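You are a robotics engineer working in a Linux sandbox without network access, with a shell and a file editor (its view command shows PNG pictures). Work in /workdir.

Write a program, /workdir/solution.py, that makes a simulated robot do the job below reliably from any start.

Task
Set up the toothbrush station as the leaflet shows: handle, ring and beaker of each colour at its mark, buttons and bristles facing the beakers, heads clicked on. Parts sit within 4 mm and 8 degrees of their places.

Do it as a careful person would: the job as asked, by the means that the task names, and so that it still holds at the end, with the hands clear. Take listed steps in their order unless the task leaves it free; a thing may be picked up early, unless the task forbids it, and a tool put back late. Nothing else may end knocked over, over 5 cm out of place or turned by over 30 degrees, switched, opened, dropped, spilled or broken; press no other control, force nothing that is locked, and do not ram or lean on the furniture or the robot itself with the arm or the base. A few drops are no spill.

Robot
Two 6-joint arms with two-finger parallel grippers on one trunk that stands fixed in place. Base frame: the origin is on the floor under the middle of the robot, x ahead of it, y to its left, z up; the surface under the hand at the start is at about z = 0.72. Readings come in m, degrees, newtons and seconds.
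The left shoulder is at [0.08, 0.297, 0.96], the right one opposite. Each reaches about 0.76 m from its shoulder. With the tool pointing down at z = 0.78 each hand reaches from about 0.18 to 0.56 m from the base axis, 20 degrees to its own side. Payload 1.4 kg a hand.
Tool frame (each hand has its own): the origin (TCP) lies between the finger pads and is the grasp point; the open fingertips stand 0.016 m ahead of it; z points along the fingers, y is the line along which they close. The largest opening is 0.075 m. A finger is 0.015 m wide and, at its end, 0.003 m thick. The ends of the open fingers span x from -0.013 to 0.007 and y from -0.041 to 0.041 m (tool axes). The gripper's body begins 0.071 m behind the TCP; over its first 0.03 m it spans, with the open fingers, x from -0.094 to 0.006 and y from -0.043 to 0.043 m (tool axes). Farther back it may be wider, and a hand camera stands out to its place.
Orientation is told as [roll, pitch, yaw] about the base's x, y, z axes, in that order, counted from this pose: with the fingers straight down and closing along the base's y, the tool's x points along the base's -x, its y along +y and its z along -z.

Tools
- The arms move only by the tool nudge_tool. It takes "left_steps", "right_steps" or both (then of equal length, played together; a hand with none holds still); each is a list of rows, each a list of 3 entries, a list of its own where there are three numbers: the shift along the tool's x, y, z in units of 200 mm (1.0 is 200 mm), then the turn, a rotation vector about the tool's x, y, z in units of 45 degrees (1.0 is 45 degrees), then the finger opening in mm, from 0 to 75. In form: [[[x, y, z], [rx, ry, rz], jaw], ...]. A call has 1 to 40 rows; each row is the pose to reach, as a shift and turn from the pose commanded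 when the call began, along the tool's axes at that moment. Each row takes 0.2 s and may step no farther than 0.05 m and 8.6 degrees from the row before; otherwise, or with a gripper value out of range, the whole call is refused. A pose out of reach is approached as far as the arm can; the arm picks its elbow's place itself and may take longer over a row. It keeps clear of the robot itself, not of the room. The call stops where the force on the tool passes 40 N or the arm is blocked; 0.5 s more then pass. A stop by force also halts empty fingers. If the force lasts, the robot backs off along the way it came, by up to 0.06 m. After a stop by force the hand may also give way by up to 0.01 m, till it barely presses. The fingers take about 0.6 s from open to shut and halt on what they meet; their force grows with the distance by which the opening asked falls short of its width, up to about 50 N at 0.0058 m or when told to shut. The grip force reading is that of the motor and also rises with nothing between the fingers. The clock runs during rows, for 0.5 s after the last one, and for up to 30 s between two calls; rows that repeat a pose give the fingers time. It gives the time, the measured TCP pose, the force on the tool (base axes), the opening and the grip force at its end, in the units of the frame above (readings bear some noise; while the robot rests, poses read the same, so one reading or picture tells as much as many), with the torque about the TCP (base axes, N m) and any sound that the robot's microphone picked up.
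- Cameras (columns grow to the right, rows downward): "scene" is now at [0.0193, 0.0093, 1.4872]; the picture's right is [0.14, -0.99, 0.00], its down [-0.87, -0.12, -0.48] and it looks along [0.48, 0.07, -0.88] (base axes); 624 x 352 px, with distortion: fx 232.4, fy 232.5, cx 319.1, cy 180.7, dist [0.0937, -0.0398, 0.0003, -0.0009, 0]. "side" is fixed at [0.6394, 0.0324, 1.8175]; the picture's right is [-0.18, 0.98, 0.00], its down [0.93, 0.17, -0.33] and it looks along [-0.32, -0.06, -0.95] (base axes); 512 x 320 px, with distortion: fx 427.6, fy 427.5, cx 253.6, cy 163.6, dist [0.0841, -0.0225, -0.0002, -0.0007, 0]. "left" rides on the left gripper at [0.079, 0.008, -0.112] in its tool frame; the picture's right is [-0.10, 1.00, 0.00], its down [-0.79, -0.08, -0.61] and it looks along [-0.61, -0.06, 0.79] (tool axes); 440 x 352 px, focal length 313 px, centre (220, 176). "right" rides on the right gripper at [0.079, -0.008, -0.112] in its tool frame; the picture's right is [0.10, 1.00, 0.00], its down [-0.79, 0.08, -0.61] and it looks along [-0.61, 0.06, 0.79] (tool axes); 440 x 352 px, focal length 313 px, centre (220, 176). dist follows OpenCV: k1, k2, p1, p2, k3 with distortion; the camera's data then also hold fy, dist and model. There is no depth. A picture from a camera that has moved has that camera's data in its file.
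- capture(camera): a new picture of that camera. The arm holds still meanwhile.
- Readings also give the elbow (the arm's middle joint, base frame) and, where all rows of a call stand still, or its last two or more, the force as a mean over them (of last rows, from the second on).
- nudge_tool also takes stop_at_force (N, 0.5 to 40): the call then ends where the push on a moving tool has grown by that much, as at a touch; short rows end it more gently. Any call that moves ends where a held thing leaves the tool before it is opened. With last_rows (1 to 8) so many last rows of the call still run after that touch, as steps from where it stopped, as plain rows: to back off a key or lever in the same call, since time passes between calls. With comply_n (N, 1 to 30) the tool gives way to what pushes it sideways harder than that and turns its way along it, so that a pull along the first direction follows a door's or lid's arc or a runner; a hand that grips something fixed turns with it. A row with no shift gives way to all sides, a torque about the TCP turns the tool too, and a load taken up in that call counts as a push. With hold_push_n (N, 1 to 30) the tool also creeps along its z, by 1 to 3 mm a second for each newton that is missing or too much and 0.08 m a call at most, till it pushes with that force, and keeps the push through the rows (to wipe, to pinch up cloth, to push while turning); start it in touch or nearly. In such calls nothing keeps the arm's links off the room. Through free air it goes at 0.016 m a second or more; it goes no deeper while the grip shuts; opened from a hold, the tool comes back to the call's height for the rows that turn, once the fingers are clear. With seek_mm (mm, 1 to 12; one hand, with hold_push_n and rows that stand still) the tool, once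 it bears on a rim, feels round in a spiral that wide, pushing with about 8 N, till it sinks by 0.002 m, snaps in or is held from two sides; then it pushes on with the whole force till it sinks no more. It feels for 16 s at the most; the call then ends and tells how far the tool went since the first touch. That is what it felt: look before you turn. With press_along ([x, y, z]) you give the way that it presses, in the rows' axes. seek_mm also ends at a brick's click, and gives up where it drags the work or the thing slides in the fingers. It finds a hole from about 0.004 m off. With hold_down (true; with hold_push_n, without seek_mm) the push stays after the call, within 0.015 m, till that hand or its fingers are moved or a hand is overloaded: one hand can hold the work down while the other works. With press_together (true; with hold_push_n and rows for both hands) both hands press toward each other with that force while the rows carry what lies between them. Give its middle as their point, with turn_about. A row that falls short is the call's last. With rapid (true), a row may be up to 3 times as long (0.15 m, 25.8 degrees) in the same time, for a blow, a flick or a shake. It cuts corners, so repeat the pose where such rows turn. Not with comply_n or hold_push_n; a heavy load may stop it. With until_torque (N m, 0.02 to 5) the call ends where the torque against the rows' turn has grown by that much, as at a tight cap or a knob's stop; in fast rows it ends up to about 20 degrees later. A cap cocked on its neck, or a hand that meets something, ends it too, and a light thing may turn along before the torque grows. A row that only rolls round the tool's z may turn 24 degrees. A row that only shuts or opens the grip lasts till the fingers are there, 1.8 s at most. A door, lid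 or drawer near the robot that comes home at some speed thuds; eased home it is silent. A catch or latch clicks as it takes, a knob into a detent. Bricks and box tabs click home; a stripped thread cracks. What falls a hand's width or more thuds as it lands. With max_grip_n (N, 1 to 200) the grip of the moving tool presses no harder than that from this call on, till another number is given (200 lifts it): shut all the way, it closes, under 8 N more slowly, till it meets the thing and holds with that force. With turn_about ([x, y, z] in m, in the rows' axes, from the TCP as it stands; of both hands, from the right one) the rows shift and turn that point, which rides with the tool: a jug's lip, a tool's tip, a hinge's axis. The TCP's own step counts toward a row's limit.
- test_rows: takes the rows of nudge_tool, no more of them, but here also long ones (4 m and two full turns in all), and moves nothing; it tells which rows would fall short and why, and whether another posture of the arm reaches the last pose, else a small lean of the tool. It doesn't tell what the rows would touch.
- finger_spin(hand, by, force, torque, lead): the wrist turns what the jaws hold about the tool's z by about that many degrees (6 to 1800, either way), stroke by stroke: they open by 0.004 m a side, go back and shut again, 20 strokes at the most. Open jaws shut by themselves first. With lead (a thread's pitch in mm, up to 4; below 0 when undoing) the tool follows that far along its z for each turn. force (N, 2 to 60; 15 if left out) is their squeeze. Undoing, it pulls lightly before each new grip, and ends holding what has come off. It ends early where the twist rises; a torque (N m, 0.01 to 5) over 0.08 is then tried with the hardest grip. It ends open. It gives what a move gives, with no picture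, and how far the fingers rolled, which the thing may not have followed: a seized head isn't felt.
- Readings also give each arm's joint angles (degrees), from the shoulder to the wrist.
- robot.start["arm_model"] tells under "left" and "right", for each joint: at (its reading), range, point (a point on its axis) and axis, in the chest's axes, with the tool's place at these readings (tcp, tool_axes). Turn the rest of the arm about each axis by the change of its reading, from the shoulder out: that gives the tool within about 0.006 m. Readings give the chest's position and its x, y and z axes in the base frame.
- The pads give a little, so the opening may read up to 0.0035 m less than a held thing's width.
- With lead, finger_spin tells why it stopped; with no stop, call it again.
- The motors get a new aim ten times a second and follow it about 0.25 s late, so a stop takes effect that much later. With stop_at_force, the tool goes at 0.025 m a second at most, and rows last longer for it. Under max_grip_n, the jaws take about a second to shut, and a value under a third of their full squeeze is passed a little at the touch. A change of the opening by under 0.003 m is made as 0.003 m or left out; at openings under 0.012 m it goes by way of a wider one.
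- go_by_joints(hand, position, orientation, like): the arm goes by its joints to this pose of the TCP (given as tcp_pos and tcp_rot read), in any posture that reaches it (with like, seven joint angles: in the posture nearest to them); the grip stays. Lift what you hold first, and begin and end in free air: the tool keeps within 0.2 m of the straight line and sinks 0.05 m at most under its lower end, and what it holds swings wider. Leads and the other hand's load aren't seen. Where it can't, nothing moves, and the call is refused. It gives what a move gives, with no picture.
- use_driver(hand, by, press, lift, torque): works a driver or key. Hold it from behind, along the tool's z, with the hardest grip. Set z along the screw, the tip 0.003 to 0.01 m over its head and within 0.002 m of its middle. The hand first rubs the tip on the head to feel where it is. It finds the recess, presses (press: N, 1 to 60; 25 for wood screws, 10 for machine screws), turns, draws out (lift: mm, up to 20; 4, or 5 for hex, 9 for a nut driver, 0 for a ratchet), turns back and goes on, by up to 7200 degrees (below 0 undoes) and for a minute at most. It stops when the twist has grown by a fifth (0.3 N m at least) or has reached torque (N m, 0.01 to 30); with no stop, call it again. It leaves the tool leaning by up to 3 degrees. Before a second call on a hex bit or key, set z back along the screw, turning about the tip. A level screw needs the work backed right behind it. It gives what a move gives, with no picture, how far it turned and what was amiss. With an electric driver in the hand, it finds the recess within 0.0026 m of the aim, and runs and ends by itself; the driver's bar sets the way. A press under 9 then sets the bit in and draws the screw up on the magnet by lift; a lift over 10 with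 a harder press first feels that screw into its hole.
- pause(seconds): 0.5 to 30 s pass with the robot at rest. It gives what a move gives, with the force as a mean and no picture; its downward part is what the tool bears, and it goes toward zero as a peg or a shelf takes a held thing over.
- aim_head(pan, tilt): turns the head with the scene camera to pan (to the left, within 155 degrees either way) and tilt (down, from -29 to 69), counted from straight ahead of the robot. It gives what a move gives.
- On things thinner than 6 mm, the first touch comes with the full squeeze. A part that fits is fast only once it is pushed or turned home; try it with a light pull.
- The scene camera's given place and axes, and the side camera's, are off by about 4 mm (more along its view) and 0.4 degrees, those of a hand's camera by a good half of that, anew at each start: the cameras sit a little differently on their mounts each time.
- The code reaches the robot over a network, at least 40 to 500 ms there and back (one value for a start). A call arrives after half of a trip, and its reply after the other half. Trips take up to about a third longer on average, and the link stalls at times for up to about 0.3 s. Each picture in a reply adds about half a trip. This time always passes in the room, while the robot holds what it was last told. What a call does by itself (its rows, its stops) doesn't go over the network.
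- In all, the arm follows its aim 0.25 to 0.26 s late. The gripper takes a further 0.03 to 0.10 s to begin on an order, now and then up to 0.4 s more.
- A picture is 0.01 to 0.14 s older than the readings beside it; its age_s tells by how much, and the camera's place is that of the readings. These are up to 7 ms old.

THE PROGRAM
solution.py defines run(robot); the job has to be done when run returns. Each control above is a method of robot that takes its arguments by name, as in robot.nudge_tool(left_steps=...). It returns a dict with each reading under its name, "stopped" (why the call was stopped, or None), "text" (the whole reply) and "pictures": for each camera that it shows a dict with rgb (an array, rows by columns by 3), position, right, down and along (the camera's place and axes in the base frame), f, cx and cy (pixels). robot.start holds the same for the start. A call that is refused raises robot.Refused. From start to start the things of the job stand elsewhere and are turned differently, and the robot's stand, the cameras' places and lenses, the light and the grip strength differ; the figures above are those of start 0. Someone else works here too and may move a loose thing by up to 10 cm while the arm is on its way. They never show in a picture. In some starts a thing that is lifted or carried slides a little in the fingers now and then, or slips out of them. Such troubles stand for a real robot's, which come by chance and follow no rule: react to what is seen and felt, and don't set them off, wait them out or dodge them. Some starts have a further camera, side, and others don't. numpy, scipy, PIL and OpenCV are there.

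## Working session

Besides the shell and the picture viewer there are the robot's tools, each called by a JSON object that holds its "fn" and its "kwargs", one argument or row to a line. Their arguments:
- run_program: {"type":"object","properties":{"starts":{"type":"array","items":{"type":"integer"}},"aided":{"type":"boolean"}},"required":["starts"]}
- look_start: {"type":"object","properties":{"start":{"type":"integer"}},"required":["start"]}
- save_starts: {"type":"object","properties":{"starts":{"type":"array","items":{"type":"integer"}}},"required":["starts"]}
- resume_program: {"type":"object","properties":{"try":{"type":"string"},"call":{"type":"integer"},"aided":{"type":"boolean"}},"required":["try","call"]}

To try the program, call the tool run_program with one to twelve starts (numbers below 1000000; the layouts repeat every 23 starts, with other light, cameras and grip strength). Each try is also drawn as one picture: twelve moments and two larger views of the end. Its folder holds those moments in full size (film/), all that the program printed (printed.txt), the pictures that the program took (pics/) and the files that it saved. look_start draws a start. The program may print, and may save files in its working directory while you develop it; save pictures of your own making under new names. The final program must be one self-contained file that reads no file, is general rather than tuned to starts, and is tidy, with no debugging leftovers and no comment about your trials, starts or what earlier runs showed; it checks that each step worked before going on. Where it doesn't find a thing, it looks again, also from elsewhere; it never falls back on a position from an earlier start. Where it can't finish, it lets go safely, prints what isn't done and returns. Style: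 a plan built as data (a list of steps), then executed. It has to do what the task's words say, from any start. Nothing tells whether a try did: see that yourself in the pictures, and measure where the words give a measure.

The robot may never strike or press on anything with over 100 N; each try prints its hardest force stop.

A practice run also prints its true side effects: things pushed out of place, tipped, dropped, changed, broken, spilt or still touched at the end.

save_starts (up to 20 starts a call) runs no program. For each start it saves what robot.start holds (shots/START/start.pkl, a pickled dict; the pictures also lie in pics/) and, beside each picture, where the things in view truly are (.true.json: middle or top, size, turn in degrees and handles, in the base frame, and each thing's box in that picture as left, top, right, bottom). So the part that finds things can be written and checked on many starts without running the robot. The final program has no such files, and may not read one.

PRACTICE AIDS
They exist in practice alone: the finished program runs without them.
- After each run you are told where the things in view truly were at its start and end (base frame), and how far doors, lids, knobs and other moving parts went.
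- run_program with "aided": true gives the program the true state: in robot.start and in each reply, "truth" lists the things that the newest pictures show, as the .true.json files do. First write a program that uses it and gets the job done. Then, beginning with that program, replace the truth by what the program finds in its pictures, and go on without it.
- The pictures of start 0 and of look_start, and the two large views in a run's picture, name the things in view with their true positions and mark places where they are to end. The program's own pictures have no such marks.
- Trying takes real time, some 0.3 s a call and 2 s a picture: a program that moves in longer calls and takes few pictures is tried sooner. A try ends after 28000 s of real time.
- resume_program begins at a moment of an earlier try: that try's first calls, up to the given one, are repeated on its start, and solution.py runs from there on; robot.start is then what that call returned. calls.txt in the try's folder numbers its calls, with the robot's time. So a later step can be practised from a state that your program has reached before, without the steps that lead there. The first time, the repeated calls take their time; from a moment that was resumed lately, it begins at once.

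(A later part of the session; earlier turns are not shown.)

```bash
cd /workdir; cat src/e_arm.py
```

```text
# ---------------------------------------------------------------------------- arms

OPEN = 75.
JOINT_FRICTION = np.array([.2, .3, -.28, .18, .24, .22]) * DEG
JOINT_STIFFNESS = np.array([80e3, 80e3, 80e3, 10e3, 10e3, 10e3])
DITHER = (2.5, -2.2, 1.9, -1.6, 1.3, -1., .7, -.4, 0., 0.)
LINK_RADIUS = 42.
CLUTTER_TOP = TABLE + 25
MOST_TRIM = np.array([1.5 * DEG] * 3 + [6.] * 3)
CAMERA_DIP = 52.4


class Trouble(Exception):
    """Something did not go as planned."""


def line(start, end, pace):
    """Poses after start up to end, pace mm apart at the most."""
    way = between(start, end)
    count = int(max(np.linalg.norm(way[3:]) / pace, np.linalg.norm(way[:3]) / (pace * .2 * DEG))) + 1
    return list(start @ motion(np.outer(np.arange(1, count + 1) / count, way)))


def link_points(side, tool):
    """Points along the upper arm, the forearm and the wrist."""
    joints = solve_arm(side, tool)[1]
    shares = np.linspace(0, 1, 7)[:, None]
    return np.concatenate([joints[..., k:k + 1, :] * (1 - shares) + joints[..., k + 1:k + 2, :] * shares
                           for k in (1, 2, 3)], -2)


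class Arm:
    """One arm with its gripper and camera. Poses given to it are true poses in the room."""

    def __init__(self, cell, name):
        self.cell, self.name, self.side = cell, name, 1 if name == 'left' else -1
        self.mount, start = camera_mount(self.side), cell.robot.start
        self.bias = np.zeros(3)
        self.command = self.reading_in(start)
        self.tool = Tool(cell.belief, self.side, self.command)
        self.camera = Body(cell.belief, self.tool, self.mount, sigmas(.25, .25, 1.4, 3.))
        self.fingers = [Fixture(cell.belief, self.tool, np.eye(4), finger_shape(side), 'finger')
                        for side in (1, -1)]
        self.palm = Fixture(cell.belief, self.tool, np.eye(4), palm_shape(self.side), 'palm')
        self.white, self.balanced = WHITE, False
        self.rest = hand_pose((330, 400 * self.side, 1030), 10 * self.side, 25)
        self.trim, self.jaw, self.held, self.grasp = np.zeros(6), OPEN, None, None
        self.take(start)

    @property
    def pose(self):
        return self.tool.pose

    @property
    def other(self):
        return self.cell.arms[self.cell.arms[0] is self]

    def reading_in(self, reply):
        axes = Rotation.from_euler('xyz', reply[f'{self.name}_tcp_rot'], degrees=True).as_matrix()
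        return frame(np.array(reply[f'{self.name}_tcp_pos']) * 1000 + self.bias, axes) @ FINGERS_DOWN

    def take(self, reply):
        self.tool.read(self.reading_in(reply))
        self.width = reply[f'{self.name}_width'] * 1000
        self.force = np.array(reply[f'{self.name}_contact_force'])
        for finger, side in zip(self.fingers, (1, -1)):
            finger.local = shift(0, side * self.width / 2)

    def capture(self):
        picture = self.cell.robot.capture(camera=self.name)['pictures'][self.name]
        reading = picture_pose(picture) @ inverse(self.mount)
        self.bias += .3 * np.clip(reading[:3, 3] - self.tool.reading[:3, 3], -1, 1)
        self.tool.read(reading)
        return View(picture, self.camera, self.white, self.cell.bodies())

    # -- moving

    def follow(self, commands, jaw=None, **options):
        """Runs through commanded poses, one row each; gives the reply of the last call."""
        self.jaw = self.jaw if jaw is None else float(np.clip(jaw, 0, OPEN))
        for first in range(0, len(commands), 40):
            ways = [between(self.command, pose) for pose in commands[first:first + 40]]
            rows = [[(way[3:] / 200).tolist(), (way[:3] / DEG / 45).tolist(), self.jaw] for way in ways]
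            reply = self.cell.call('nudge_tool', **{f'{self.name}_steps': rows}, **options)
            self.command = commands[first + len(rows) - 1]
            if reply['stopped']:
                self.command = self.tool.reading
                break
        if self.held and self.width < self.grasp.width - 6:
            part, self.held = self.held, None
            part.attach(None)
            part.known = False
            raise Trouble(f'the {part.name} slipped out of the fingers')
        return reply

    def command_for(self, pose):
        return self.tool.reading_for(pose) @ motion(self.trim)

    def move(self, *poses, pace=10., jaw=None, **options):
        """Goes along straight lines through the poses, coming to rest at each."""
        commands = [self.command]
        for pose in poses:
            legs = line(commands[-1], self.command_for(pose), pace)
            ease = line(([commands[-1]] + legs)[-2], legs[-1], pace / 2.5)
            commands += legs[:-1] + ease + [legs[-1]]
        return self.follow(commands[1:], jaw, **options)

    def bent(self, command, angles):
        """The command with the joints turned on by these angles."""
        _, points, axes = solve_arm(self.side, command)
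        for joint in (frame(points, rotation(axes * angles[:, None])) @ frame(-points))[::-1]:
            command = joint @ command
        return command

    def pressing(self, pose, force, point):
        """The command for pressing with a force at a point of the tool: the soft joints give."""
        command = self.command_for(pose)
        _, points, axes = solve_arm(self.side, command)
        torques = dot(np.cross(carry(command, np.array([point], float)) - points, force), axes)
        return self.bent(command, torques / JOINT_STIFFNESS)

    def dither(self, commands, fade=DITHER[-5:]):
        """Runs through commands with a shake that keeps the joints free, and fades at the end."""
        sizes = [1.2 * (-1) ** k for k in range(len(commands))] + list(fade)
        return self.follow([self.bent(command, size * JOINT_FRICTION)
                            for command, size in zip(commands + commands[-1:] * len(fade), sizes)])

    def creep(self, *stops, pace=1.5):
        """Goes slowly through commanded poses."""
        stops = (self.command, *stops)
        return self.dither([pose for start, end in zip(stops, stops[1:]) for pose in line(start, end, pace)])

    def settle(self, pose):
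        """Comes to rest at a nearby pose in free air, and learns the trim from a small miss."""
        self.dither(line(self.command, self.command_for(pose), 8), DITHER)
        miss = between(self.pose, pose)
        distance = np.linalg.norm(miss[3:])
        if distance < 8:
            self.trim = np.clip(self.trim + miss * np.clip(distance / 2, .5, .9), -MOST_TRIM, MOST_TRIM)

    def off(self, pose):
        """How far the hand is from a pose."""
        return np.linalg.norm(between(self.pose, pose)[3:])

    def set_jaw(self, jaw, **options):
        self.follow([self.command], jaw, **options)

    # -- keeping clear

    @contextlib.contextmanager
    def imagined(self, pose):
        """Lets the other arm plan as if this hand were at pose."""
        self.tool.pose, before = pose, self.tool.pose
        try:
            yield
        finally:
            self.tool.pose = before

    def clearance(self, poses, jaw, ignore=(), load=None, floor_height=CLUTTER_TOP):
        """For each pose, the gap between the hand (with a load: shape, pose in the hand) and the room."""
        shapes = [(self.palm.shape, np.eye(4))] + [(finger.shape, shift(0, side * jaw / 2))
                                                   for finger, side in zip(self.fingers, (1, -1))]
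        shapes += [load] if load else []
        own = (self.palm, *self.fingers, self.held, *ignore)
        cloud = self.cell.cloud(own)
        links, other_links = link_points(self.side, poses), link_points(-self.side, self.other.pose)
        other_hand = carry(self.other.pose, self.other.palm.shape.cloud[::12])
        gaps = np.minimum.reduce([
            cdist(links.reshape(-1, 3), points).reshape(len(poses), -1).min(1) - radius
            for points, radius in ((other_links, 2 * LINK_RADIUS + 15), (other_hand, LINK_RADIUS + 15))])
        gaps = np.minimum(gaps, 60.)
        for shape, local in shapes:
            placed = poses @ local
            corners = carry(placed, shape.corners)
            floor = CLUTTER_TOP if shape is self.palm.shape else floor_height
            gaps = np.minimum.reduce([gaps, corners[..., 2].min(1) - floor,
                                      *(3 * solid.distance(corners).min(1) for solid in self.cell.trunk)])
            for k, back in enumerate(inverse(placed)):
                points, joints = carry(back, cloud), carry(back, other_links)
                points = points[((points > shape.low - gaps[k]) & (points < shape.high + gaps[k])).all(1)]
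                for solid in shape.solids:
                    gaps[k] = min(gaps[k], solid.distance(points).min(initial=np.inf),
                                  solid.distance(joints).min() - LINK_RADIUS - 15)
        return gaps

    def slack(self, poses):
        return joint_slack(self.side, self.tool.reading_for(poses))

    def route(self, goal, jaw):
        """The poses to pass on the clearest way to the goal, and by how much it lacks room."""
        start, load = self.pose, (self.held.shape, self.held.local) if self.held else None
        end_gaps = self.clearance(np.array([start, goal]), jaw, load=load)
        inward = unit((SHOULDER * [1, self.side, 0] - goal[:3, 3] - start[:3, 3] +
                       SHOULDER * [1, self.side, 0]) * [1, 1, 0])
        best = None, np.inf
        for height, pull in itertools.product((0, 850, 890, 930, 970, 1010, 1060), (0, 60)):
            raised = [frame(inward * pull + UP * max(0, height - pose[2, 3])) @ pose
                      for pose in (start, goal)]
            stops = [pose for pose, end in zip(raised, (start, goal)) if not np.allclose(pose, end)]
            stops.append(goal)
            poses = np.array([pose for a, b in zip([start] + stops, stops) for pose in line(a, b, 16)])
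            if self.slack(poses)[1:].min(initial=9) < min(0, self.slack(start)):
                continue
            wanted = np.minimum.reduce([
                np.minimum(gap + .2 * np.linalg.norm(poses[:, :3, 3] - end[:3, 3], axis=1) - 3, 25)
                for gap, end in zip(end_gaps, (start, goal))])
            lack = (wanted - self.clearance(poses, jaw, load=load)).max()
            if lack < best[1]:
                best = stops, lack
            if lack <= 0:
                break
        return best

    def travel(self, goal, jaw=None):
        """Goes to a pose in free air, around everything that is known."""
        widest = self.width if self.held else max(self.width, self.jaw if jaw is None else jaw)
        stops, lack = self.route(goal, widest)
        if lack > 8:
            self.other.park()
            stops, lack = self.route(goal, widest)
        if lack > 15:
            raise Trouble(f'the {self.name} hand has no clear way')
        self.move(*stops, pace=22 if self.held else 32, jaw=jaw)
        if self.off(goal) > 20:
            self.command = self.tool.reading
            raise Trouble(f'the {self.name} hand fell short of its goal')

    def retire(self, goal):
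        """Goes to a pose high up by the clearest way that there is."""
        if self.off(goal) > 30:
            self.move(*(self.route(goal, self.width)[0] or [goal]), pace=22 if self.held else 32)

    def park(self):
        self.retire(frame(self.rest[:3, 3], self.pose[:3, :3]) if self.held else self.rest)

    def vantage(self, points, distances, elevations, cost, subjects=()):
        """The hand pose of least cost from which the camera has the points in sight, or None.

        cost takes the camera's bearings, distances and elevations. The points come to lie off the
        camera's axis, clear of the fingers; the subjects may hide them.
        """
        bearing, distance, elevation, skew = grid(np.arange(-128, 129, 8), distances, elevations,
                                                  (0, -18, 18)).T
        sight = (turn(bearing) @ turn(elevation, (0, 1, 0)))[:, :3, 0]
        eyes = points.mean(0) - distance[:, None] * sight
        poses = hand_pose((0, 0, 0), bearing, CAMERA_DIP - elevation + 10)
        poses = poses @ turn(skew, self.mount[:3, 1])
        poses[:, :3, 3] = eyes - poses[:, :3, :3] @ self.mount[:3, 3]
        slack = self.slack(poses)
        other_hand = carry(self.other.pose, self.other.palm.shape.cloud[::12])
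        apart = cdist(carry(poses, np.array([[0., 0, -20]]))[:, 0], other_hand).min(1)
        costs = cost(bearing, distance, elevation) + ramp(slack, 20, 0) + abs(skew) / 25
        costs += self.cell.whim(len(costs))
        usable = np.nonzero((slack > 5) & (apart > 45))[0]
        own = (self.palm, *self.fingers, *subjects)
        room = {body: body.pose for body in self.cell.bodies() if body not in own}
        links = link_points(-self.side, self.other.pose)
        for k in usable[np.argsort(costs[usable])]:
            lengths = np.linalg.norm(points - eyes[k], axis=1)
            hidden = first_hits(eyes[k], unit(points - eyes[k]), room)[2] < lengths
            ray = eyes[k] + np.outer(np.linspace(0, distance[k], 12), sight[k])
            if (hidden.mean() < .3 and cdist(ray, links).min() > LINK_RADIUS
                    and self.clearance(poses[k:k + 1], self.width)[0] > 20):
                say('   vantage', bearing[k], distance[k], elevation[k], skew[k])
                return poses[k]
        return None
```

```bash
cd /workdir; cat src/f_cell.py
```

```text
# ---------------------------------------------------------------------------- the work cell

SEARCH_X, SEARCH_Y = (180, 820), (-620, 620)
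MAP_CELL = 5.
STANDING = spread(sigmas(.7, 25, 6, 2.5))

Grip = collections.namedtuple('Grip', 'width opening squeeze pad heights tilts')
Grip.__doc__ = """The point pad (tool x and z) takes the part's axis at one of the heights, with one
of the tilts. The fingers come opened by opening beyond the part's width."""

Kind = collections.namedtuple('Kind', 'shape hand racked clear rim lean grip')
Kind.__doc__ = """hand is 0 for the left and 1 for the right, and racked the height up to which a rack
hides the part. At clear over its seat it is free of its holder; at rim the tight fit begins, which
it enters tipped by lean (degrees toward x and y)."""

KINDS = {
    'handle': Kind(handle_shape, 0, 22, 24, 24, (-4, -4),
                   Grip(23.6, 20, 45, (-4, 4), (72, 78, 66), (34, 40, 46, 52))),
    'ring': Kind(ring_shape, 0, 0, 27.5, 8, (0, 0),
                 Grip(18.2, 12, 25, (3, 14.4), (2.4,), (20, 28, 36, 44, 12, 4, -6))),
    'head': Kind(head_shape, 0, 0, 18.5, 17.5, (0, 0),
                 Grip(13.4, 20, 45, (-2, 7), (13,), (36, 44, 52, 28, 60))),
    'dispenser': Kind(dispenser_shape, 1, 22, 24, 24, (0, -5),
                      Grip(21.7, 18, 45, (-3, 7), (97,), (56, 62, 68, 74))),
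    'timer': Kind(timer_shape, 1, 14, 24, 24, (0, -5),
                  Grip(25.3, 18, 30, (-3, 7), (72,), (56, 62, 68, 74, 80))),
    'beaker': Kind(beaker_shape, 1, 0, 6, 6, (0, 0),
                   Grip(52.3, 22, 25, (-5, 2), (58, 50), (40, 48, 32, 56, 24))),
}


class Part(Body):
    """A part of the station; it is known once it has been found in a picture."""

    def __init__(self, belief, kind, colour, shape):
        super().__init__(belief, None, np.eye(4), np.zeros(6), shape, f'{colour} {kind}'.strip())
        self.kind, self.colour = kind, colour
        self.known, self.placed = False, False
        self.has_front = kind in ('base', 'handle', 'head')

    @property
    def sunk(self):
        """Up to this height a rack may hide the part."""
        return KINDS[self.kind].racked or -np.inf if self.kind in KINDS and not self.parent else -np.inf


class Cell:
    """The robot and what it knows of the table."""

    def __init__(self, robot):
        self.robot, self.belief, self.attempt = robot, Belief(), 0
        self.time = 0
        self.arms = [Arm(self, 'left'), Arm(self, 'right')]
        self.base = Part(self.belief, 'base', '', base_shape())
        colours = dict(dispenser=('mint', 'orange'), timer=('sand',))
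        self.parts = [Part(self.belief, name, colour, kind.shape(colour))
                      for name, kind in KINDS.items() for colour in colours.get(name, BRUSH_COLOURS)]
        self.trays = [Part(self.belief, 'tray', arm.name, tray_shape(hand))
                      for hand, arm in enumerate(self.arms)]
        self.trunk, self.earlier, self.snaps = trunk_solids(), [], 0
        self.map_axes = [np.arange(*span, MAP_CELL) for span in (SEARCH_X, SEARCH_Y)]
        self.room = np.zeros([len(axis) for axis in self.map_axes])
        self.wall, self.brink = np.zeros((0, 3)), np.zeros((0, 2))

    def part(self, kind, colour):
        return next(part for part in self.parts if (part.kind, part.colour) == (kind, colour))

    def bodies(self):
        grippers = [body for arm in self.arms for body in (arm.palm, *arm.fingers)]
        return [part for part in (self.base, *self.trays, *self.parts) if part.known] + grippers

    def cloud(self, ignore):
        """Points on everything that is known."""
        return np.concatenate([self.wall] + [carry(body.pose, body.shape.cloud)
                                             for body in self.bodies() if body not in ignore])

    def call(self, control, **arguments):
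        reply = getattr(self.robot, control)(**arguments)
        for arm in self.arms:
            arm.take(reply)
        self.time = reply['time_s']
        self.snaps += 'snap' in reply['text'] or 'click' in reply['text']
        return reply

    def whim(self, count):
        """Random costs that make a repeated attempt choose other poses than the one before."""
        return np.random.default_rng(self.attempt).normal(size=count) * .6 * (self.attempt > 0)

    # -- looking

    def fit(self, view, body, extra):
        doubt = body.doubt(view.camera) + extra
        distance = np.linalg.norm(body.pose[:3, 3] - view.camera.pose[:3, 3])
        wide = np.sqrt(np.trace(doubt[3:, 3:])) * view.focal / distance > 2.5
        fit = view.track(body, view.search(body, doubt) if wide else np.zeros(6), doubt)
        fit.surprise = fit.small @ np.linalg.solve(doubt, fit.small)
        return fit

    def observe(self, view, body, leeway=None):
        """Measures a body in a picture: True if seen, False if missing, None if out of sight.

        leeway is the covariance of a motion that may have happened unnoticed.
        """
        fit = self.fit(view, body, spread(sigmas(.3, .3, .4, .4)))
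        least = 100 if body in (self.base, *self.trays) else 12
        in_other_hand = isinstance(body.parent, Tool) and body.parent is not view.camera.parent
        if leeway is not None and (fit.share < .7 or fit.surprise > 16):
            loose = self.fit(view, body, leeway + spread(sigmas(.3, .3, .4, .4)))
            gain = loose.share - fit.share
            if (loose.count >= max(1.5 * least, 40 * in_other_hand, .6 * fit.count) and loose.share > .75
                    and loose.surprise < 20 and (gain > .2 or fit.surprise > 16 and gain > -.03)):
                body.loosen(leeway)
                fit = loose
        if fit.count < least:
            return None
        if fit.share < .6 or fit.surprise > 40:
            return False
        self.belief.fuse(body.against(view.camera), fit.information, fit.pull)
        return True

    def leeway(self, part):
        """The covariance of what may happen to a part between two looks."""
        if isinstance(part.parent, Tool):
            return spread(sigmas(0, 0, 0, 4)) + spread(np.array([.3 * DEG, 6 * DEG, .3 * DEG, 2, .1, 2]),
                                                       inverse(part.local))
        if part in (self.base, *self.trays):
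            return spread(sigmas(.1, 4, 8, .2))
        return spread(sigmas(1.5, .3, .3, 1) if part.placed else sigmas(1, 12, 6, 2))

    def look(self, arm, *parts):
        """Takes a picture and measures the base and the parts; tells for each if it was seen."""
        self.view = view = arm.capture()
        if self.base.known and not arm.balanced:
            pose = self.base.pose @ motion(view.search(self.base, self.base.doubt(view.camera)))
            white = view.balance(self.base, pose)
            if white is not None:
                arm.white = arm.white * white
        seen = {part: self.observe(view, part, self.leeway(part)) if part.known else None
                for part in dict.fromkeys((self.base, *parts))}
        arm.balanced |= bool(seen[self.base])
        return seen

    def detect(self, view, part):
        """Searches a whole picture for a part that stands on the table or on a tray."""
        places = grid(*self.map_axes, (TABLE + 4,))
        places = places[view.within(view.project(shift(z=part.shape.centre[2]), places), 0)]
        poses, best = frame(places) @ turn(-90), (0, None)
        merit = view.promise(part, poses)
        poses, merit = poses[merit > .1], merit[merit > .1]
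        for earlier in self.earlier if len(poses) else ():
            merit += .6 * earlier.promise(part, poses)
        for pose, promise in peaks(poses, merit, 3):
            part.restart(None, pose, STANDING)
            fit = self.fit(view, part, 0)
            pose = pose @ motion(fit.small)
            agreement = view.scores(part, pose, pose[None])[0]
            if fit.count >= 12 and fit.share > .6 and agreement > .4:
                best = max(best, (fit.share + agreement + promise, pose), key=lambda pair: pair[0])
        if best[0]:
            part.restart(None, upright(best[1]), STANDING)
            self.stand(part)
            part.known = bool(self.observe(view, part))
            view.bodies, view.maps = self.bodies(), {}
        return part.known

    def stand(self, part):
        """Takes in that a part stands upright on the table or on a tray."""
        pose = upright(part.pose)
        pose[2, 3] = TABLE + TRAY_FLOOR - (part.kind == 'ring')
        part.assume(None, pose, sigmas(.7, np.inf, np.inf, 2.5))

    def chart(self, view):
        """Maps the free room round each place, the table's near brink, and the leaflet behind."""
        wood = np.float32(likeness(view.rgb, 'wood') > .4)
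        view.paint(wood, self.base.pose, Solid(None, box(*np.c_[self.base.shape.low - 8,
                                                                self.base.shape.high + 8])), 1)
        bare = pick_pixels(wood, view.project(np.eye(4), grid(*self.map_axes, (TABLE,))))
        bare = cv2.medianBlur(np.uint8(bare > .5).reshape(self.room.shape), 3)
        xs, ys = self.map_axes
        farthest = (bare * xs[:, None]).max(0)
        self.wall = np.array([(x + 10, y, z) for x, y in zip(farthest[::2], ys[::2])
                              for z in TABLE + np.arange(0, 300, 15) if x > 500]).reshape(-1, 3)
        self.brink = np.c_[median_filter(np.where(bare, xs[:, None], xs[-1]).min(0), 25), ys]
        free = bare | (xs[:, None] < np.median(self.brink[:, 0]) + 15)
        self.room = MAP_CELL * (cv2.distanceTransform(free, cv2.DIST_L2, 5)
                                - cv2.distanceTransform(1 - free, cv2.DIST_L2, 5))
        self.earlier = [view.frozen()]

    def room_at(self, points):
        cells = (points[..., :2] - [SEARCH_X[0], SEARCH_Y[0]]) / MAP_CELL
        return pick_pixels(self.room, cells[..., ::-1], cv2.BORDER_REPLICATE)

    # -- searching

    def overview(self, pan=0., tilt=60.):
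        """Finds the base roughly with the head's camera, and charts the table."""
        for arm in self.arms:
            arm.park()
        self.call('aim_head', pan=pan, tilt=tilt)
        picture = self.robot.capture(camera='scene')['pictures']['scene']
        view = View(picture, Fixture(self.belief, None, picture_pose(picture)), WHITE, [])
        poses = frame(grid(np.arange(240, 700, 10), np.arange(-300, 300, 10), (TABLE,)))
        poses = (poses[:, None] @ turn(np.arange(0, 360, 8))).reshape(-1, 4, 4)
        self.base.known = False
        for pose, _ in peaks(poses, view.promise(self.base, poses), 1):
            self.base.restart(None, pose, spread(sigmas(.1, 5, 8, .5)))
            pose = pose @ motion(view.search(self.base, self.base.doubt(None)))
            self.base.restart(None, frame((*pose[:2, 3], TABLE)) @ turn(heading(pose)),
                              spread(sigmas(.1, 3, 7, .5)))
            self.base.known = True
            view.balance(self.base, self.base.pose)
            self.chart(view)
        return view

    def view_from_above(self, arm, point, swing=0., distance=340.):
        """Brings a hand's camera high over a point; swing turns it off the arm's own bearing."""
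        outward = np.degrees(np.arctan2(point[1] - SHOULDER[1] * arm.side, point[0] - SHOULDER[0]))
        pose = arm.vantage(np.array([point]), (distance, distance + 40), (45, 55, 65, 75, 85),
                           lambda bearing, far, elevation: abs(wrap(bearing - outward - swing)) / 40
                           + abs(elevation - 55) / 30 + far / 100, self.bodies())
        if pose is not None:
            arm.travel(pose)
        return pose is not None

    def measure_base(self, arm, swings):
        """Looks at the base and at the hand's own fingers, which calibrates that arm."""
        seen = False
        for swing in swings:
            if self.view_from_above(arm, self.base.pose[:3, 3], swing * arm.side, 320.):
                seen |= bool(self.look(arm)[self.base])
                for finger in arm.fingers:
                    self.observe(self.view, finger)
        return seen

    def search(self, arm, parts, spots):
        """Looks at one spot after another till all of the parts are found."""
        for x, y in spots:
            if all(part.known for part in parts):
                break
            if self.view_from_above(arm, np.array([x, y, TABLE + 30])):
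                self.look(arm, *parts)
                for part in parts:
                    if not part.known:
                        self.detect(self.view, part)
                self.earlier.append(self.view.frozen())
        return all(part.known for part in parts)

    def measure_tray(self, hand):
        """Places a tray by the parts in its rack, then measures it with all that lies on it."""
        arm, tray = self.arms[hand], self.trays[hand]
        parts = [part for part in self.parts if KINDS[part.kind].hand == hand]
        racked = [part.pose[:2, 3] for part in parts if part.kind in ('handle', 'dispenser')]
        tray.restart(None, shift(*np.mean(racked, 0), TABLE) @ turn(-90) @ shift(0, -RACK_Y[hand]),
                     spread(sigmas(.5, 2, 5, 2)))
        tray.known = True
        if self.view_from_above(arm, carry(tray.pose, np.array([[0., -70, 0]]))[0]):
            tray.known = self.look(arm, tray, *parts)[tray] is not False
```

```bash
cd /workdir; cat src/g_work.py
```

```text
# ---------------------------------------------------------------------------- picking

APPROACH = 45.


def holder_of(cell, part):
    """The body that takes a part, and the part's place on it."""
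    if part.kind in ('ring', 'head'):
        return cell.part('handle', part.colour), shift(z=SHOULDER_Z if part.kind == 'ring' else COLLAR_TOP)
    return cell.base, shift(MARK_X[part.colour], RECESS_Y if part.kind == 'beaker' else POCKET_Y, SEAT_Z)


def seat_of(cell, part):
    holder, local = holder_of(cell, part)
    return holder.pose @ local


def backed_off(poses, distance):
    """Tool poses drawn back along the fingers."""
    return poses @ shift(z=-distance)


class Grasp:
    """A hand's pose on a part, and the turn about its axis with which the part is set in."""

    def __init__(self, part, height, tilt, yaw):
        grip = KINDS[part.kind].grip
        self.local = hand_pose((0, 0, height), yaw, tilt) @ shift(-grip.pad[0], 0, -grip.pad[1])
        self.height, self.tilt, self.yaw, self.twist = height, tilt, yaw, 0.
        self.width, self.opening, self.origin = grip.width, min(grip.width + grip.opening, OPEN), None


def best_of(arm, paths, jaws, ignore, bonus):
    """Of paths (rows of tool poses), the index and the merit of the roomiest one within reach."""
    slack = arm.slack(paths).min(1)
    hope = np.minimum(slack / 2, 12) + bonus
    best = None, -np.inf
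    for k in np.argsort(-hope):
        if slack[k] > 3 and hope[k] > best[1]:
            gap = arm.clearance(paths[k], jaws, ignore, floor_height=-np.inf).min()
            merit = hope[k] - 3 * max(0, 6 - gap) - .5 * max(0, 14 - gap)
            if gap > 1 and merit > best[1]:
                best = k, merit
    return best


def plan_grasp(cell, arm, part):
    """The grasp that leaves the most room both where the part stands and at its seat, or None."""
    kind, seat, start = KINDS[part.kind], seat_of(cell, part), upright(part.pose)
    holder = holder_of(cell, part)[0]
    yaws = {'handle': np.array([90.]), 'head': np.arange(50., 131, 10)}.get(
        part.kind, np.arange(0., 360, 10) - heading(start))
    whims, best = 3 * cell.whim(len(yaws)), (None, -np.inf)
    for rank, (height, tilt) in enumerate(itertools.product(kind.grip.heights, kind.grip.tilts)):
        if 12 - rank * .7 < best[1]:
            break
        grasps = [Grasp(part, height, tilt, yaw) for yaw in yaws]
        tools, width, opening = np.array([grasp.local for grasp in grasps]), kind.grip.width, grasps[0].opening
        taking = start @ np.stack([backed_off(tools, APPROACH), backed_off(tools, 8), tools, tools, tools,
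                                   shift(z=30) @ tools], 1)
        jaws = np.array([opening, opening, opening, (opening + width) / 2, width, width])
        setting = seat @ np.stack([tools, backed_off(tools, 25), shift(z=kind.clear + 8) @ tools], 1)
        in_hand = carry(inverse(tools[0]), part.shape.cloud)
        if min(solid.distance(in_hand).min() for solid in arm.palm.shape.solids) < 4:
            continue
        ignore = (part, holder, cell.part('ring', part.colour)) if holder is not cell.base else (part,)
        groups = [[k] for k in range(len(yaws))] if part.has_front else [list(range(len(yaws)))]
        for group in groups:
            take, first = best_of(arm, taking[group], jaws, (part,), whims[group])
            put, second = best_of(arm, setting[group], width + 6, ignore, -abs(wrap(yaws[group] - 90)) / 40)
            if take is not None and put is not None and min(first, second) - rank * .7 > best[1]:
                grasp = grasps[group[take]]
                grasp.twist = yaws[group[put]] - grasp.yaw
                best = grasp, min(first, second) - rank * .7
    return best[0]


def come_close(cell, arm, part, local, jaw):
    """Brings the hand to a pose on a standing part, looking on the way; gives what it misses by."""
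    stance, tray = upright(part.pose), cell.trays[:part.kind == 'ring']

    def goal():
        pose = part.pose if part.kind != 'ring' else upright(part.pose)
        return (pose if part.has_front else pose @ turn(heading(stance) - heading(pose))) @ local

    arm.travel(backed_off(goal(), APPROACH), jaw)
    if not cell.look(arm, *tray, part)[part] or np.linalg.norm(part.pose[:3, 3] - stance[:3, 3]) > 12:
        part.known = False
        raise Trouble(f'the {part.name} is no longer where it was')
    with arm.other.imagined(arm.other.rest):
        if arm.clearance(goal()[None], jaw, (part,), floor_height=-np.inf)[0] < -.5:
            raise Trouble(f'there is too little room at the {part.name}')
    arm.move(backed_off(goal(), 22), pace=8)
    arm.settle(goal())
    cell.look(arm, part)
    if arm.off(goal()) > 1.2:
        arm.settle(goal())
    return between(goal(), arm.pose)


def draw_out(cell, arm, ring):
    """Draws a ring that is hemmed in to a free spot, with a corner of the shut fingers in its hole."""
    place, cloud = ring.pose[:3, 3], cell.cloud((ring,))
    cloud = np.r_[cloud[abs(cloud[:, 2] - place[2] - RING_HEIGHT) < RING_HEIGHT - 2, :2], cell.brink]
    ways = turn(np.arange(0, 360, 15))[:, :3, 0] * 14
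    way = ways[np.argmax(sum(cdist((place + ways * share)[:, :2], cloud).min(1) for share in (.5, 1)))]
    yaws, tilts = grid(np.arange(0, 360, 10), (32, 22, 14)).T
    tools = hand_pose((0, 0, RING_HEIGHT - 1), yaws, tilts) @ frame(-FINGERTIP)
    paths = upright(ring.pose) @ np.stack([backed_off(tools, APPROACH), tools], 1)
    paths = np.concatenate([paths, frame(way) @ paths], 1)
    best = best_of(arm, paths, 0., (ring,), tilts / 5 + 3 * cell.whim(len(paths)))[0]
    if best is None:
        raise Trouble(f'there is no clear way to the {ring.name}')
    say('   draw out', yaws[best] + heading(ring.pose), tilts[best], way)
    come_close(cell, arm, ring, tools[best], 0.)
    start = shift(z=-3) @ arm.pose
    arm.creep(arm.pressing(start, -1.5 * UP, FINGERTIP),
              arm.pressing(frame(way) @ start, unit(way) - 1.5 * UP, FINGERTIP),
              arm.command_for(frame(way) @ start))
    ring.restart(None, frame(way) @ upright(ring.pose), STANDING)
    arm.move(shift(z=12) @ arm.pose, backed_off(shift(z=12) @ arm.pose, APPROACH), pace=6)
    arm.set_jaw(OPEN)
    ring.known = bool(cell.look(arm, ring)[ring])
    if not ring.known:
        raise Trouble(f'the {ring.name} did not come along')


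def pick(cell, arm, part):
    """Takes a part from where it stands."""
    if np.linalg.norm(arm.other.pose[:2, 3] - part.pose[:2, 3]) < 220:
        arm.other.park()
    with arm.other.imagined(arm.other.rest):
        kind, grasp = KINDS[part.kind], plan_grasp(cell, arm, part)
    if part.kind == 'ring' and (grasp is None or cell.attempt == 3):
        draw_out(cell, arm, part)
        grasp = plan_grasp(cell, arm, part)
    if grasp is None:
        raise Trouble(f'there is no clear grasp of the {part.name}')
    say('   grasp', grasp.height, grasp.tilt, grasp.yaw, grasp.twist)
    miss = come_close(cell, arm, part, grasp.local, grasp.opening)
    arm.set_jaw(0, max_grip_n=kind.grip.squeeze)
    say('   miss', miss[3:], 'width', round(arm.width, 1), grasp.width)
    if abs(arm.width - grasp.width) > 4:
        arm.set_jaw(grasp.opening)
        arm.move(backed_off(arm.pose, APPROACH))
        part.known = False
        raise Trouble(f'the fingers missed the {part.name}')
    in_hand = inverse(grasp.local @ motion(miss * [0, 1, 0, 1, 0, 1]))
    part.restart(arm.tool, in_hand, spread(np.array([.5 * DEG, 1.5 * DEG, .5 * DEG, .8, .2, .8]),
                                           inverse(in_hand)) + spread(sigmas(0, 1.5, 0, 0)))
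    arm.held, arm.grasp, grasp.origin, part.placed = part, grasp, arm.pose, False
    arm.move(shift(z=36 if kind.racked else 30) @ arm.pose, pace=6)
    cell.look(arm, part)


# ---------------------------------------------------------------------------- placing

FEELING_OFFSETS = np.array([(0, 0), (0, -1.3), (0, 1.3), (1.3, 0), (-1.3, 0), (0, -2.6), (1.3, -1.5),
                            (-1.3, -1.5), (1.3, 1.5), (-1.3, 1.5), (0, 2.6)])
SNAP_FORCES = (16, 21, 26)
SNAP_COURSE = np.r_[np.linspace(.2, 1, 16), np.ones(6), np.linspace(.9, .05, 10)]
PLACE_TOLERANCE, TURN_TOLERANCE = 4., 8.


def is_seated(cell, part):
    """If the part is estimated to sit at its place."""
    offset = inverse(seat_of(cell, part)) @ part.pose
    return (np.linalg.norm(offset[:3, 3]) < PLACE_TOLERANCE and lean(offset) < TURN_TOLERANCE
            and not (part.has_front and abs(heading(offset)) > TURN_TOLERANCE))


def watch(cell, carrier, goal, point, subjects):
    """Sets the other hand's camera where it sees a point from the side, with the carrier at goal.

    Gives the arm that is to watch: the carrier itself if the other finds no place.
    """
    observer = carrier.other
    facing = heading(goal @ FINGERS_DOWN)
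    points = point + grid((-8, 8), (-8, 8), (2, 14))
    with carrier.imagined(goal):
        pose = observer.vantage(points, (190, 220, 260, 300, 350, 400), (12, 20, 28, 36, 45),
                                lambda bearing, far, elevation: abs(abs(wrap(bearing - facing)) - 70) / 25
                                + far / 60 + abs(elevation - 28) / 25, subjects)
    if pose is None:
        observer.park()
        return carrier
    observer.travel(pose, OPEN)
    return observer


class Placing:
    """Sets the held part into its seat, watched by the other hand."""

    def __init__(self, cell, arm):
        self.cell, self.arm, self.part, self.observer = cell, arm, arm.held, arm
        self.kind, self.holder = KINDS[self.part.kind], holder_of(cell, self.part)[0]
        self.handles = [part for part in cell.parts if part.kind == 'handle' and part.placed]
        self.facing = heading(seat_of(cell, self.part) @ turn(arm.grasp.twist) @ arm.grasp.local
                              @ FINGERS_DOWN)
        self.low_side = unit(np.array(self.kind.lean, float))

    @property
    def rise(self):
        """Where the part's foot is, seen from its seat."""
        return (inverse(seat_of(self.cell, self.part)) @ self.part.pose)[:3, 3]

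    def goal(self, height, offset=(0, 0), leaning=0.):
        """The hand's pose with the part so high over its seat."""
        pose, hand = seat_of(self.cell, self.part) @ shift(*offset, height), inverse(self.part.local)
        spin = 0 if self.part.has_front else self.facing - heading(pose @ hand @ FINGERS_DOWN)
        return pose @ turn(leaning, np.cross(UP, (*self.kind.lean, 0))) @ turn(spin) @ hand

    def command(self, height, offset=(0, 0), leaning=0., down=0., aside=0.):
        """The command for that pose, with the foot pressing down and toward its low side."""
        force = seat_of(self.cell, self.part)[:3, :3] @ np.r_[aside * self.low_side, -down]
        return self.arm.pressing(self.goal(height, offset, leaning), force, self.part.local[:3, 3])

    def look(self, arm):
        return self.cell.look(arm, *self.handles, self.holder, self.part)

    def approach(self):
        """Brings the part over its seat, and has both cameras measure it there."""
        cell, arm, clear = self.cell, self.arm, self.kind.clear
        self.observer = watch(cell, arm, self.goal(clear + 8),
                              carry(seat_of(cell, self.part), clear * UP[None])[0], (self.part, self.holder))
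        looks = [self.look(self.observer)]
        station = [looks[0][body] for body in (cell.base, *self.handles)]
        if False in station and not any(station):
            cell.base.known = False
            raise Trouble('the base is no longer where it was')
        arm.travel(frame(-50 * turn(self.facing)[:3, 0] + 6 * UP) @ self.goal(clear + 8))
        looks.append(self.look(arm))
        arm.move(self.goal(clear + 11), pace=8)
        arm.settle(self.goal(clear + 6))
        looks.append(self.look(arm))
        if not any(seen[self.holder] for seen in looks):
            raise Trouble(f'the {self.holder.name} is not to be seen')

    def enter(self):
        """Feels for the opening, with the lower edge of the foot first where the fit is tight."""
        arm, rim, low_side = self.arm, self.kind.rim, self.low_side
        if rim < self.kind.clear - 5:
            self.look(self.observer)
            arm.settle(self.goal(self.kind.clear + 3))
            arm.creep(self.command(rim + 4), pace=2.5)
        for count, offset in enumerate(FEELING_OFFSETS):
            above = rim + 3 + 1.5 * low_side.any(), offset - 2.2 * low_side, 1
            arm.settle(self.goal(*above))
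            if count % 4 == 0:
                self.look(self.observer)
            if np.linalg.norm(self.rise[:2] - above[1]) > .5:
                arm.settle(self.goal(*above))
            say('   above', self.rise, 'rot', between(seat_of(self.cell, self.part), self.part.pose)[:3] / DEG)
            if low_side.any():
                arm.creep(self.command(rim - 1, above[1], 1), self.command(rim - 1.5, above[1], 1, down=.7),
                          self.command(rim - 2, offset + low_side, 1, down=1, aside=1.8),
                          self.command(rim - 4, offset + low_side, .2, down=1.3, aside=.8), pace=2)
            else:
                arm.creep(self.command(rim - 8, offset))
            say('   peck', offset, '->', self.rise, arm.force)
            if self.rise[2] < rim - 2.8:
                return
        raise Trouble(f'the {self.part.name} does not go in')

    def lower(self):
        """Lowers the part till it bears on its seat."""
        self.arm.creep(self.command(-2), pace=2)
        for force in (2, 4, 7):
            self.arm.creep(self.command(-1, down=force), pace=4)
            say('   push', force, self.rise, between(seat_of(self.cell, self.part), self.part.pose)[:3] / DEG, self.arm.force)
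            if self.rise[2] < 2:
                break
        home = abs(self.rise[2] + 1) < 3.5
        self.arm.creep(self.command(max(self.rise[2], 0) - 1), pace=5)
        if not home:
            raise Trouble(f'the {self.part.name} does not go home')

    def snap_on(self):
        """Presses a head onto its shaft; tells if it snapped. Once on, it is not pulled back."""
        self.arm.creep(self.command(2))
        say('   down', self.rise, self.arm.force)
        if self.rise[2] < 6.5:
            raise Trouble(f'the {self.part.name} went past the shaft')
        snaps = self.cell.snaps
        for force in SNAP_FORCES:
            self.arm.dither([self.command(0, down=share * force) for share in SNAP_COURSE])
            say('   press', force, self.rise, self.arm.force)
            if self.cell.snaps > snaps:
                return True
        return False

    def release(self):
        """Lets go, and tells if a picture then shows the part out of its place."""
        arm, part = self.arm, self.part
        arm.held, part.placed = None, True
        arm.set_jaw(arm.width + 7)
        part.attach(self.holder)
        part.loosen(spread(sigmas(1, 1, .6, 1.5)))
        arm.move(backed_off(arm.pose, APPROACH), pace=6)
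        seen = self.look(self.observer)[part] or self.look(arm)[part]
        say('   left', self.rise, 'rot', between(seat_of(self.cell, part), part.pose)[:3] / DEG)
        astray = seen and not is_seated(self.cell, part)
        if part.kind == 'handle' and not astray:
            part.assume(self.holder, seat_of(self.cell, part), sigmas(1, 1, .4, .5))
        return astray


def place(cell, arm, part):
    placing = Placing(cell, arm)
    placing.approach()
    try:
        placing.enter()
        snapped = placing.snap_on() if part.kind == 'head' else placing.lower()
    except Trouble:
        if arm.held:
            arm.move(placing.goal(placing.kind.clear + 15), pace=4)
        raise
    astray = placing.release()
    if part.kind == 'head' and not snapped:
        print(f'Not done: the {part.name} did not snap on')
    elif astray and placing.holder is cell.base:
        part.attach(None)
        part.placed = False
        raise Trouble(f'the {part.name} does not sit in its place')
```

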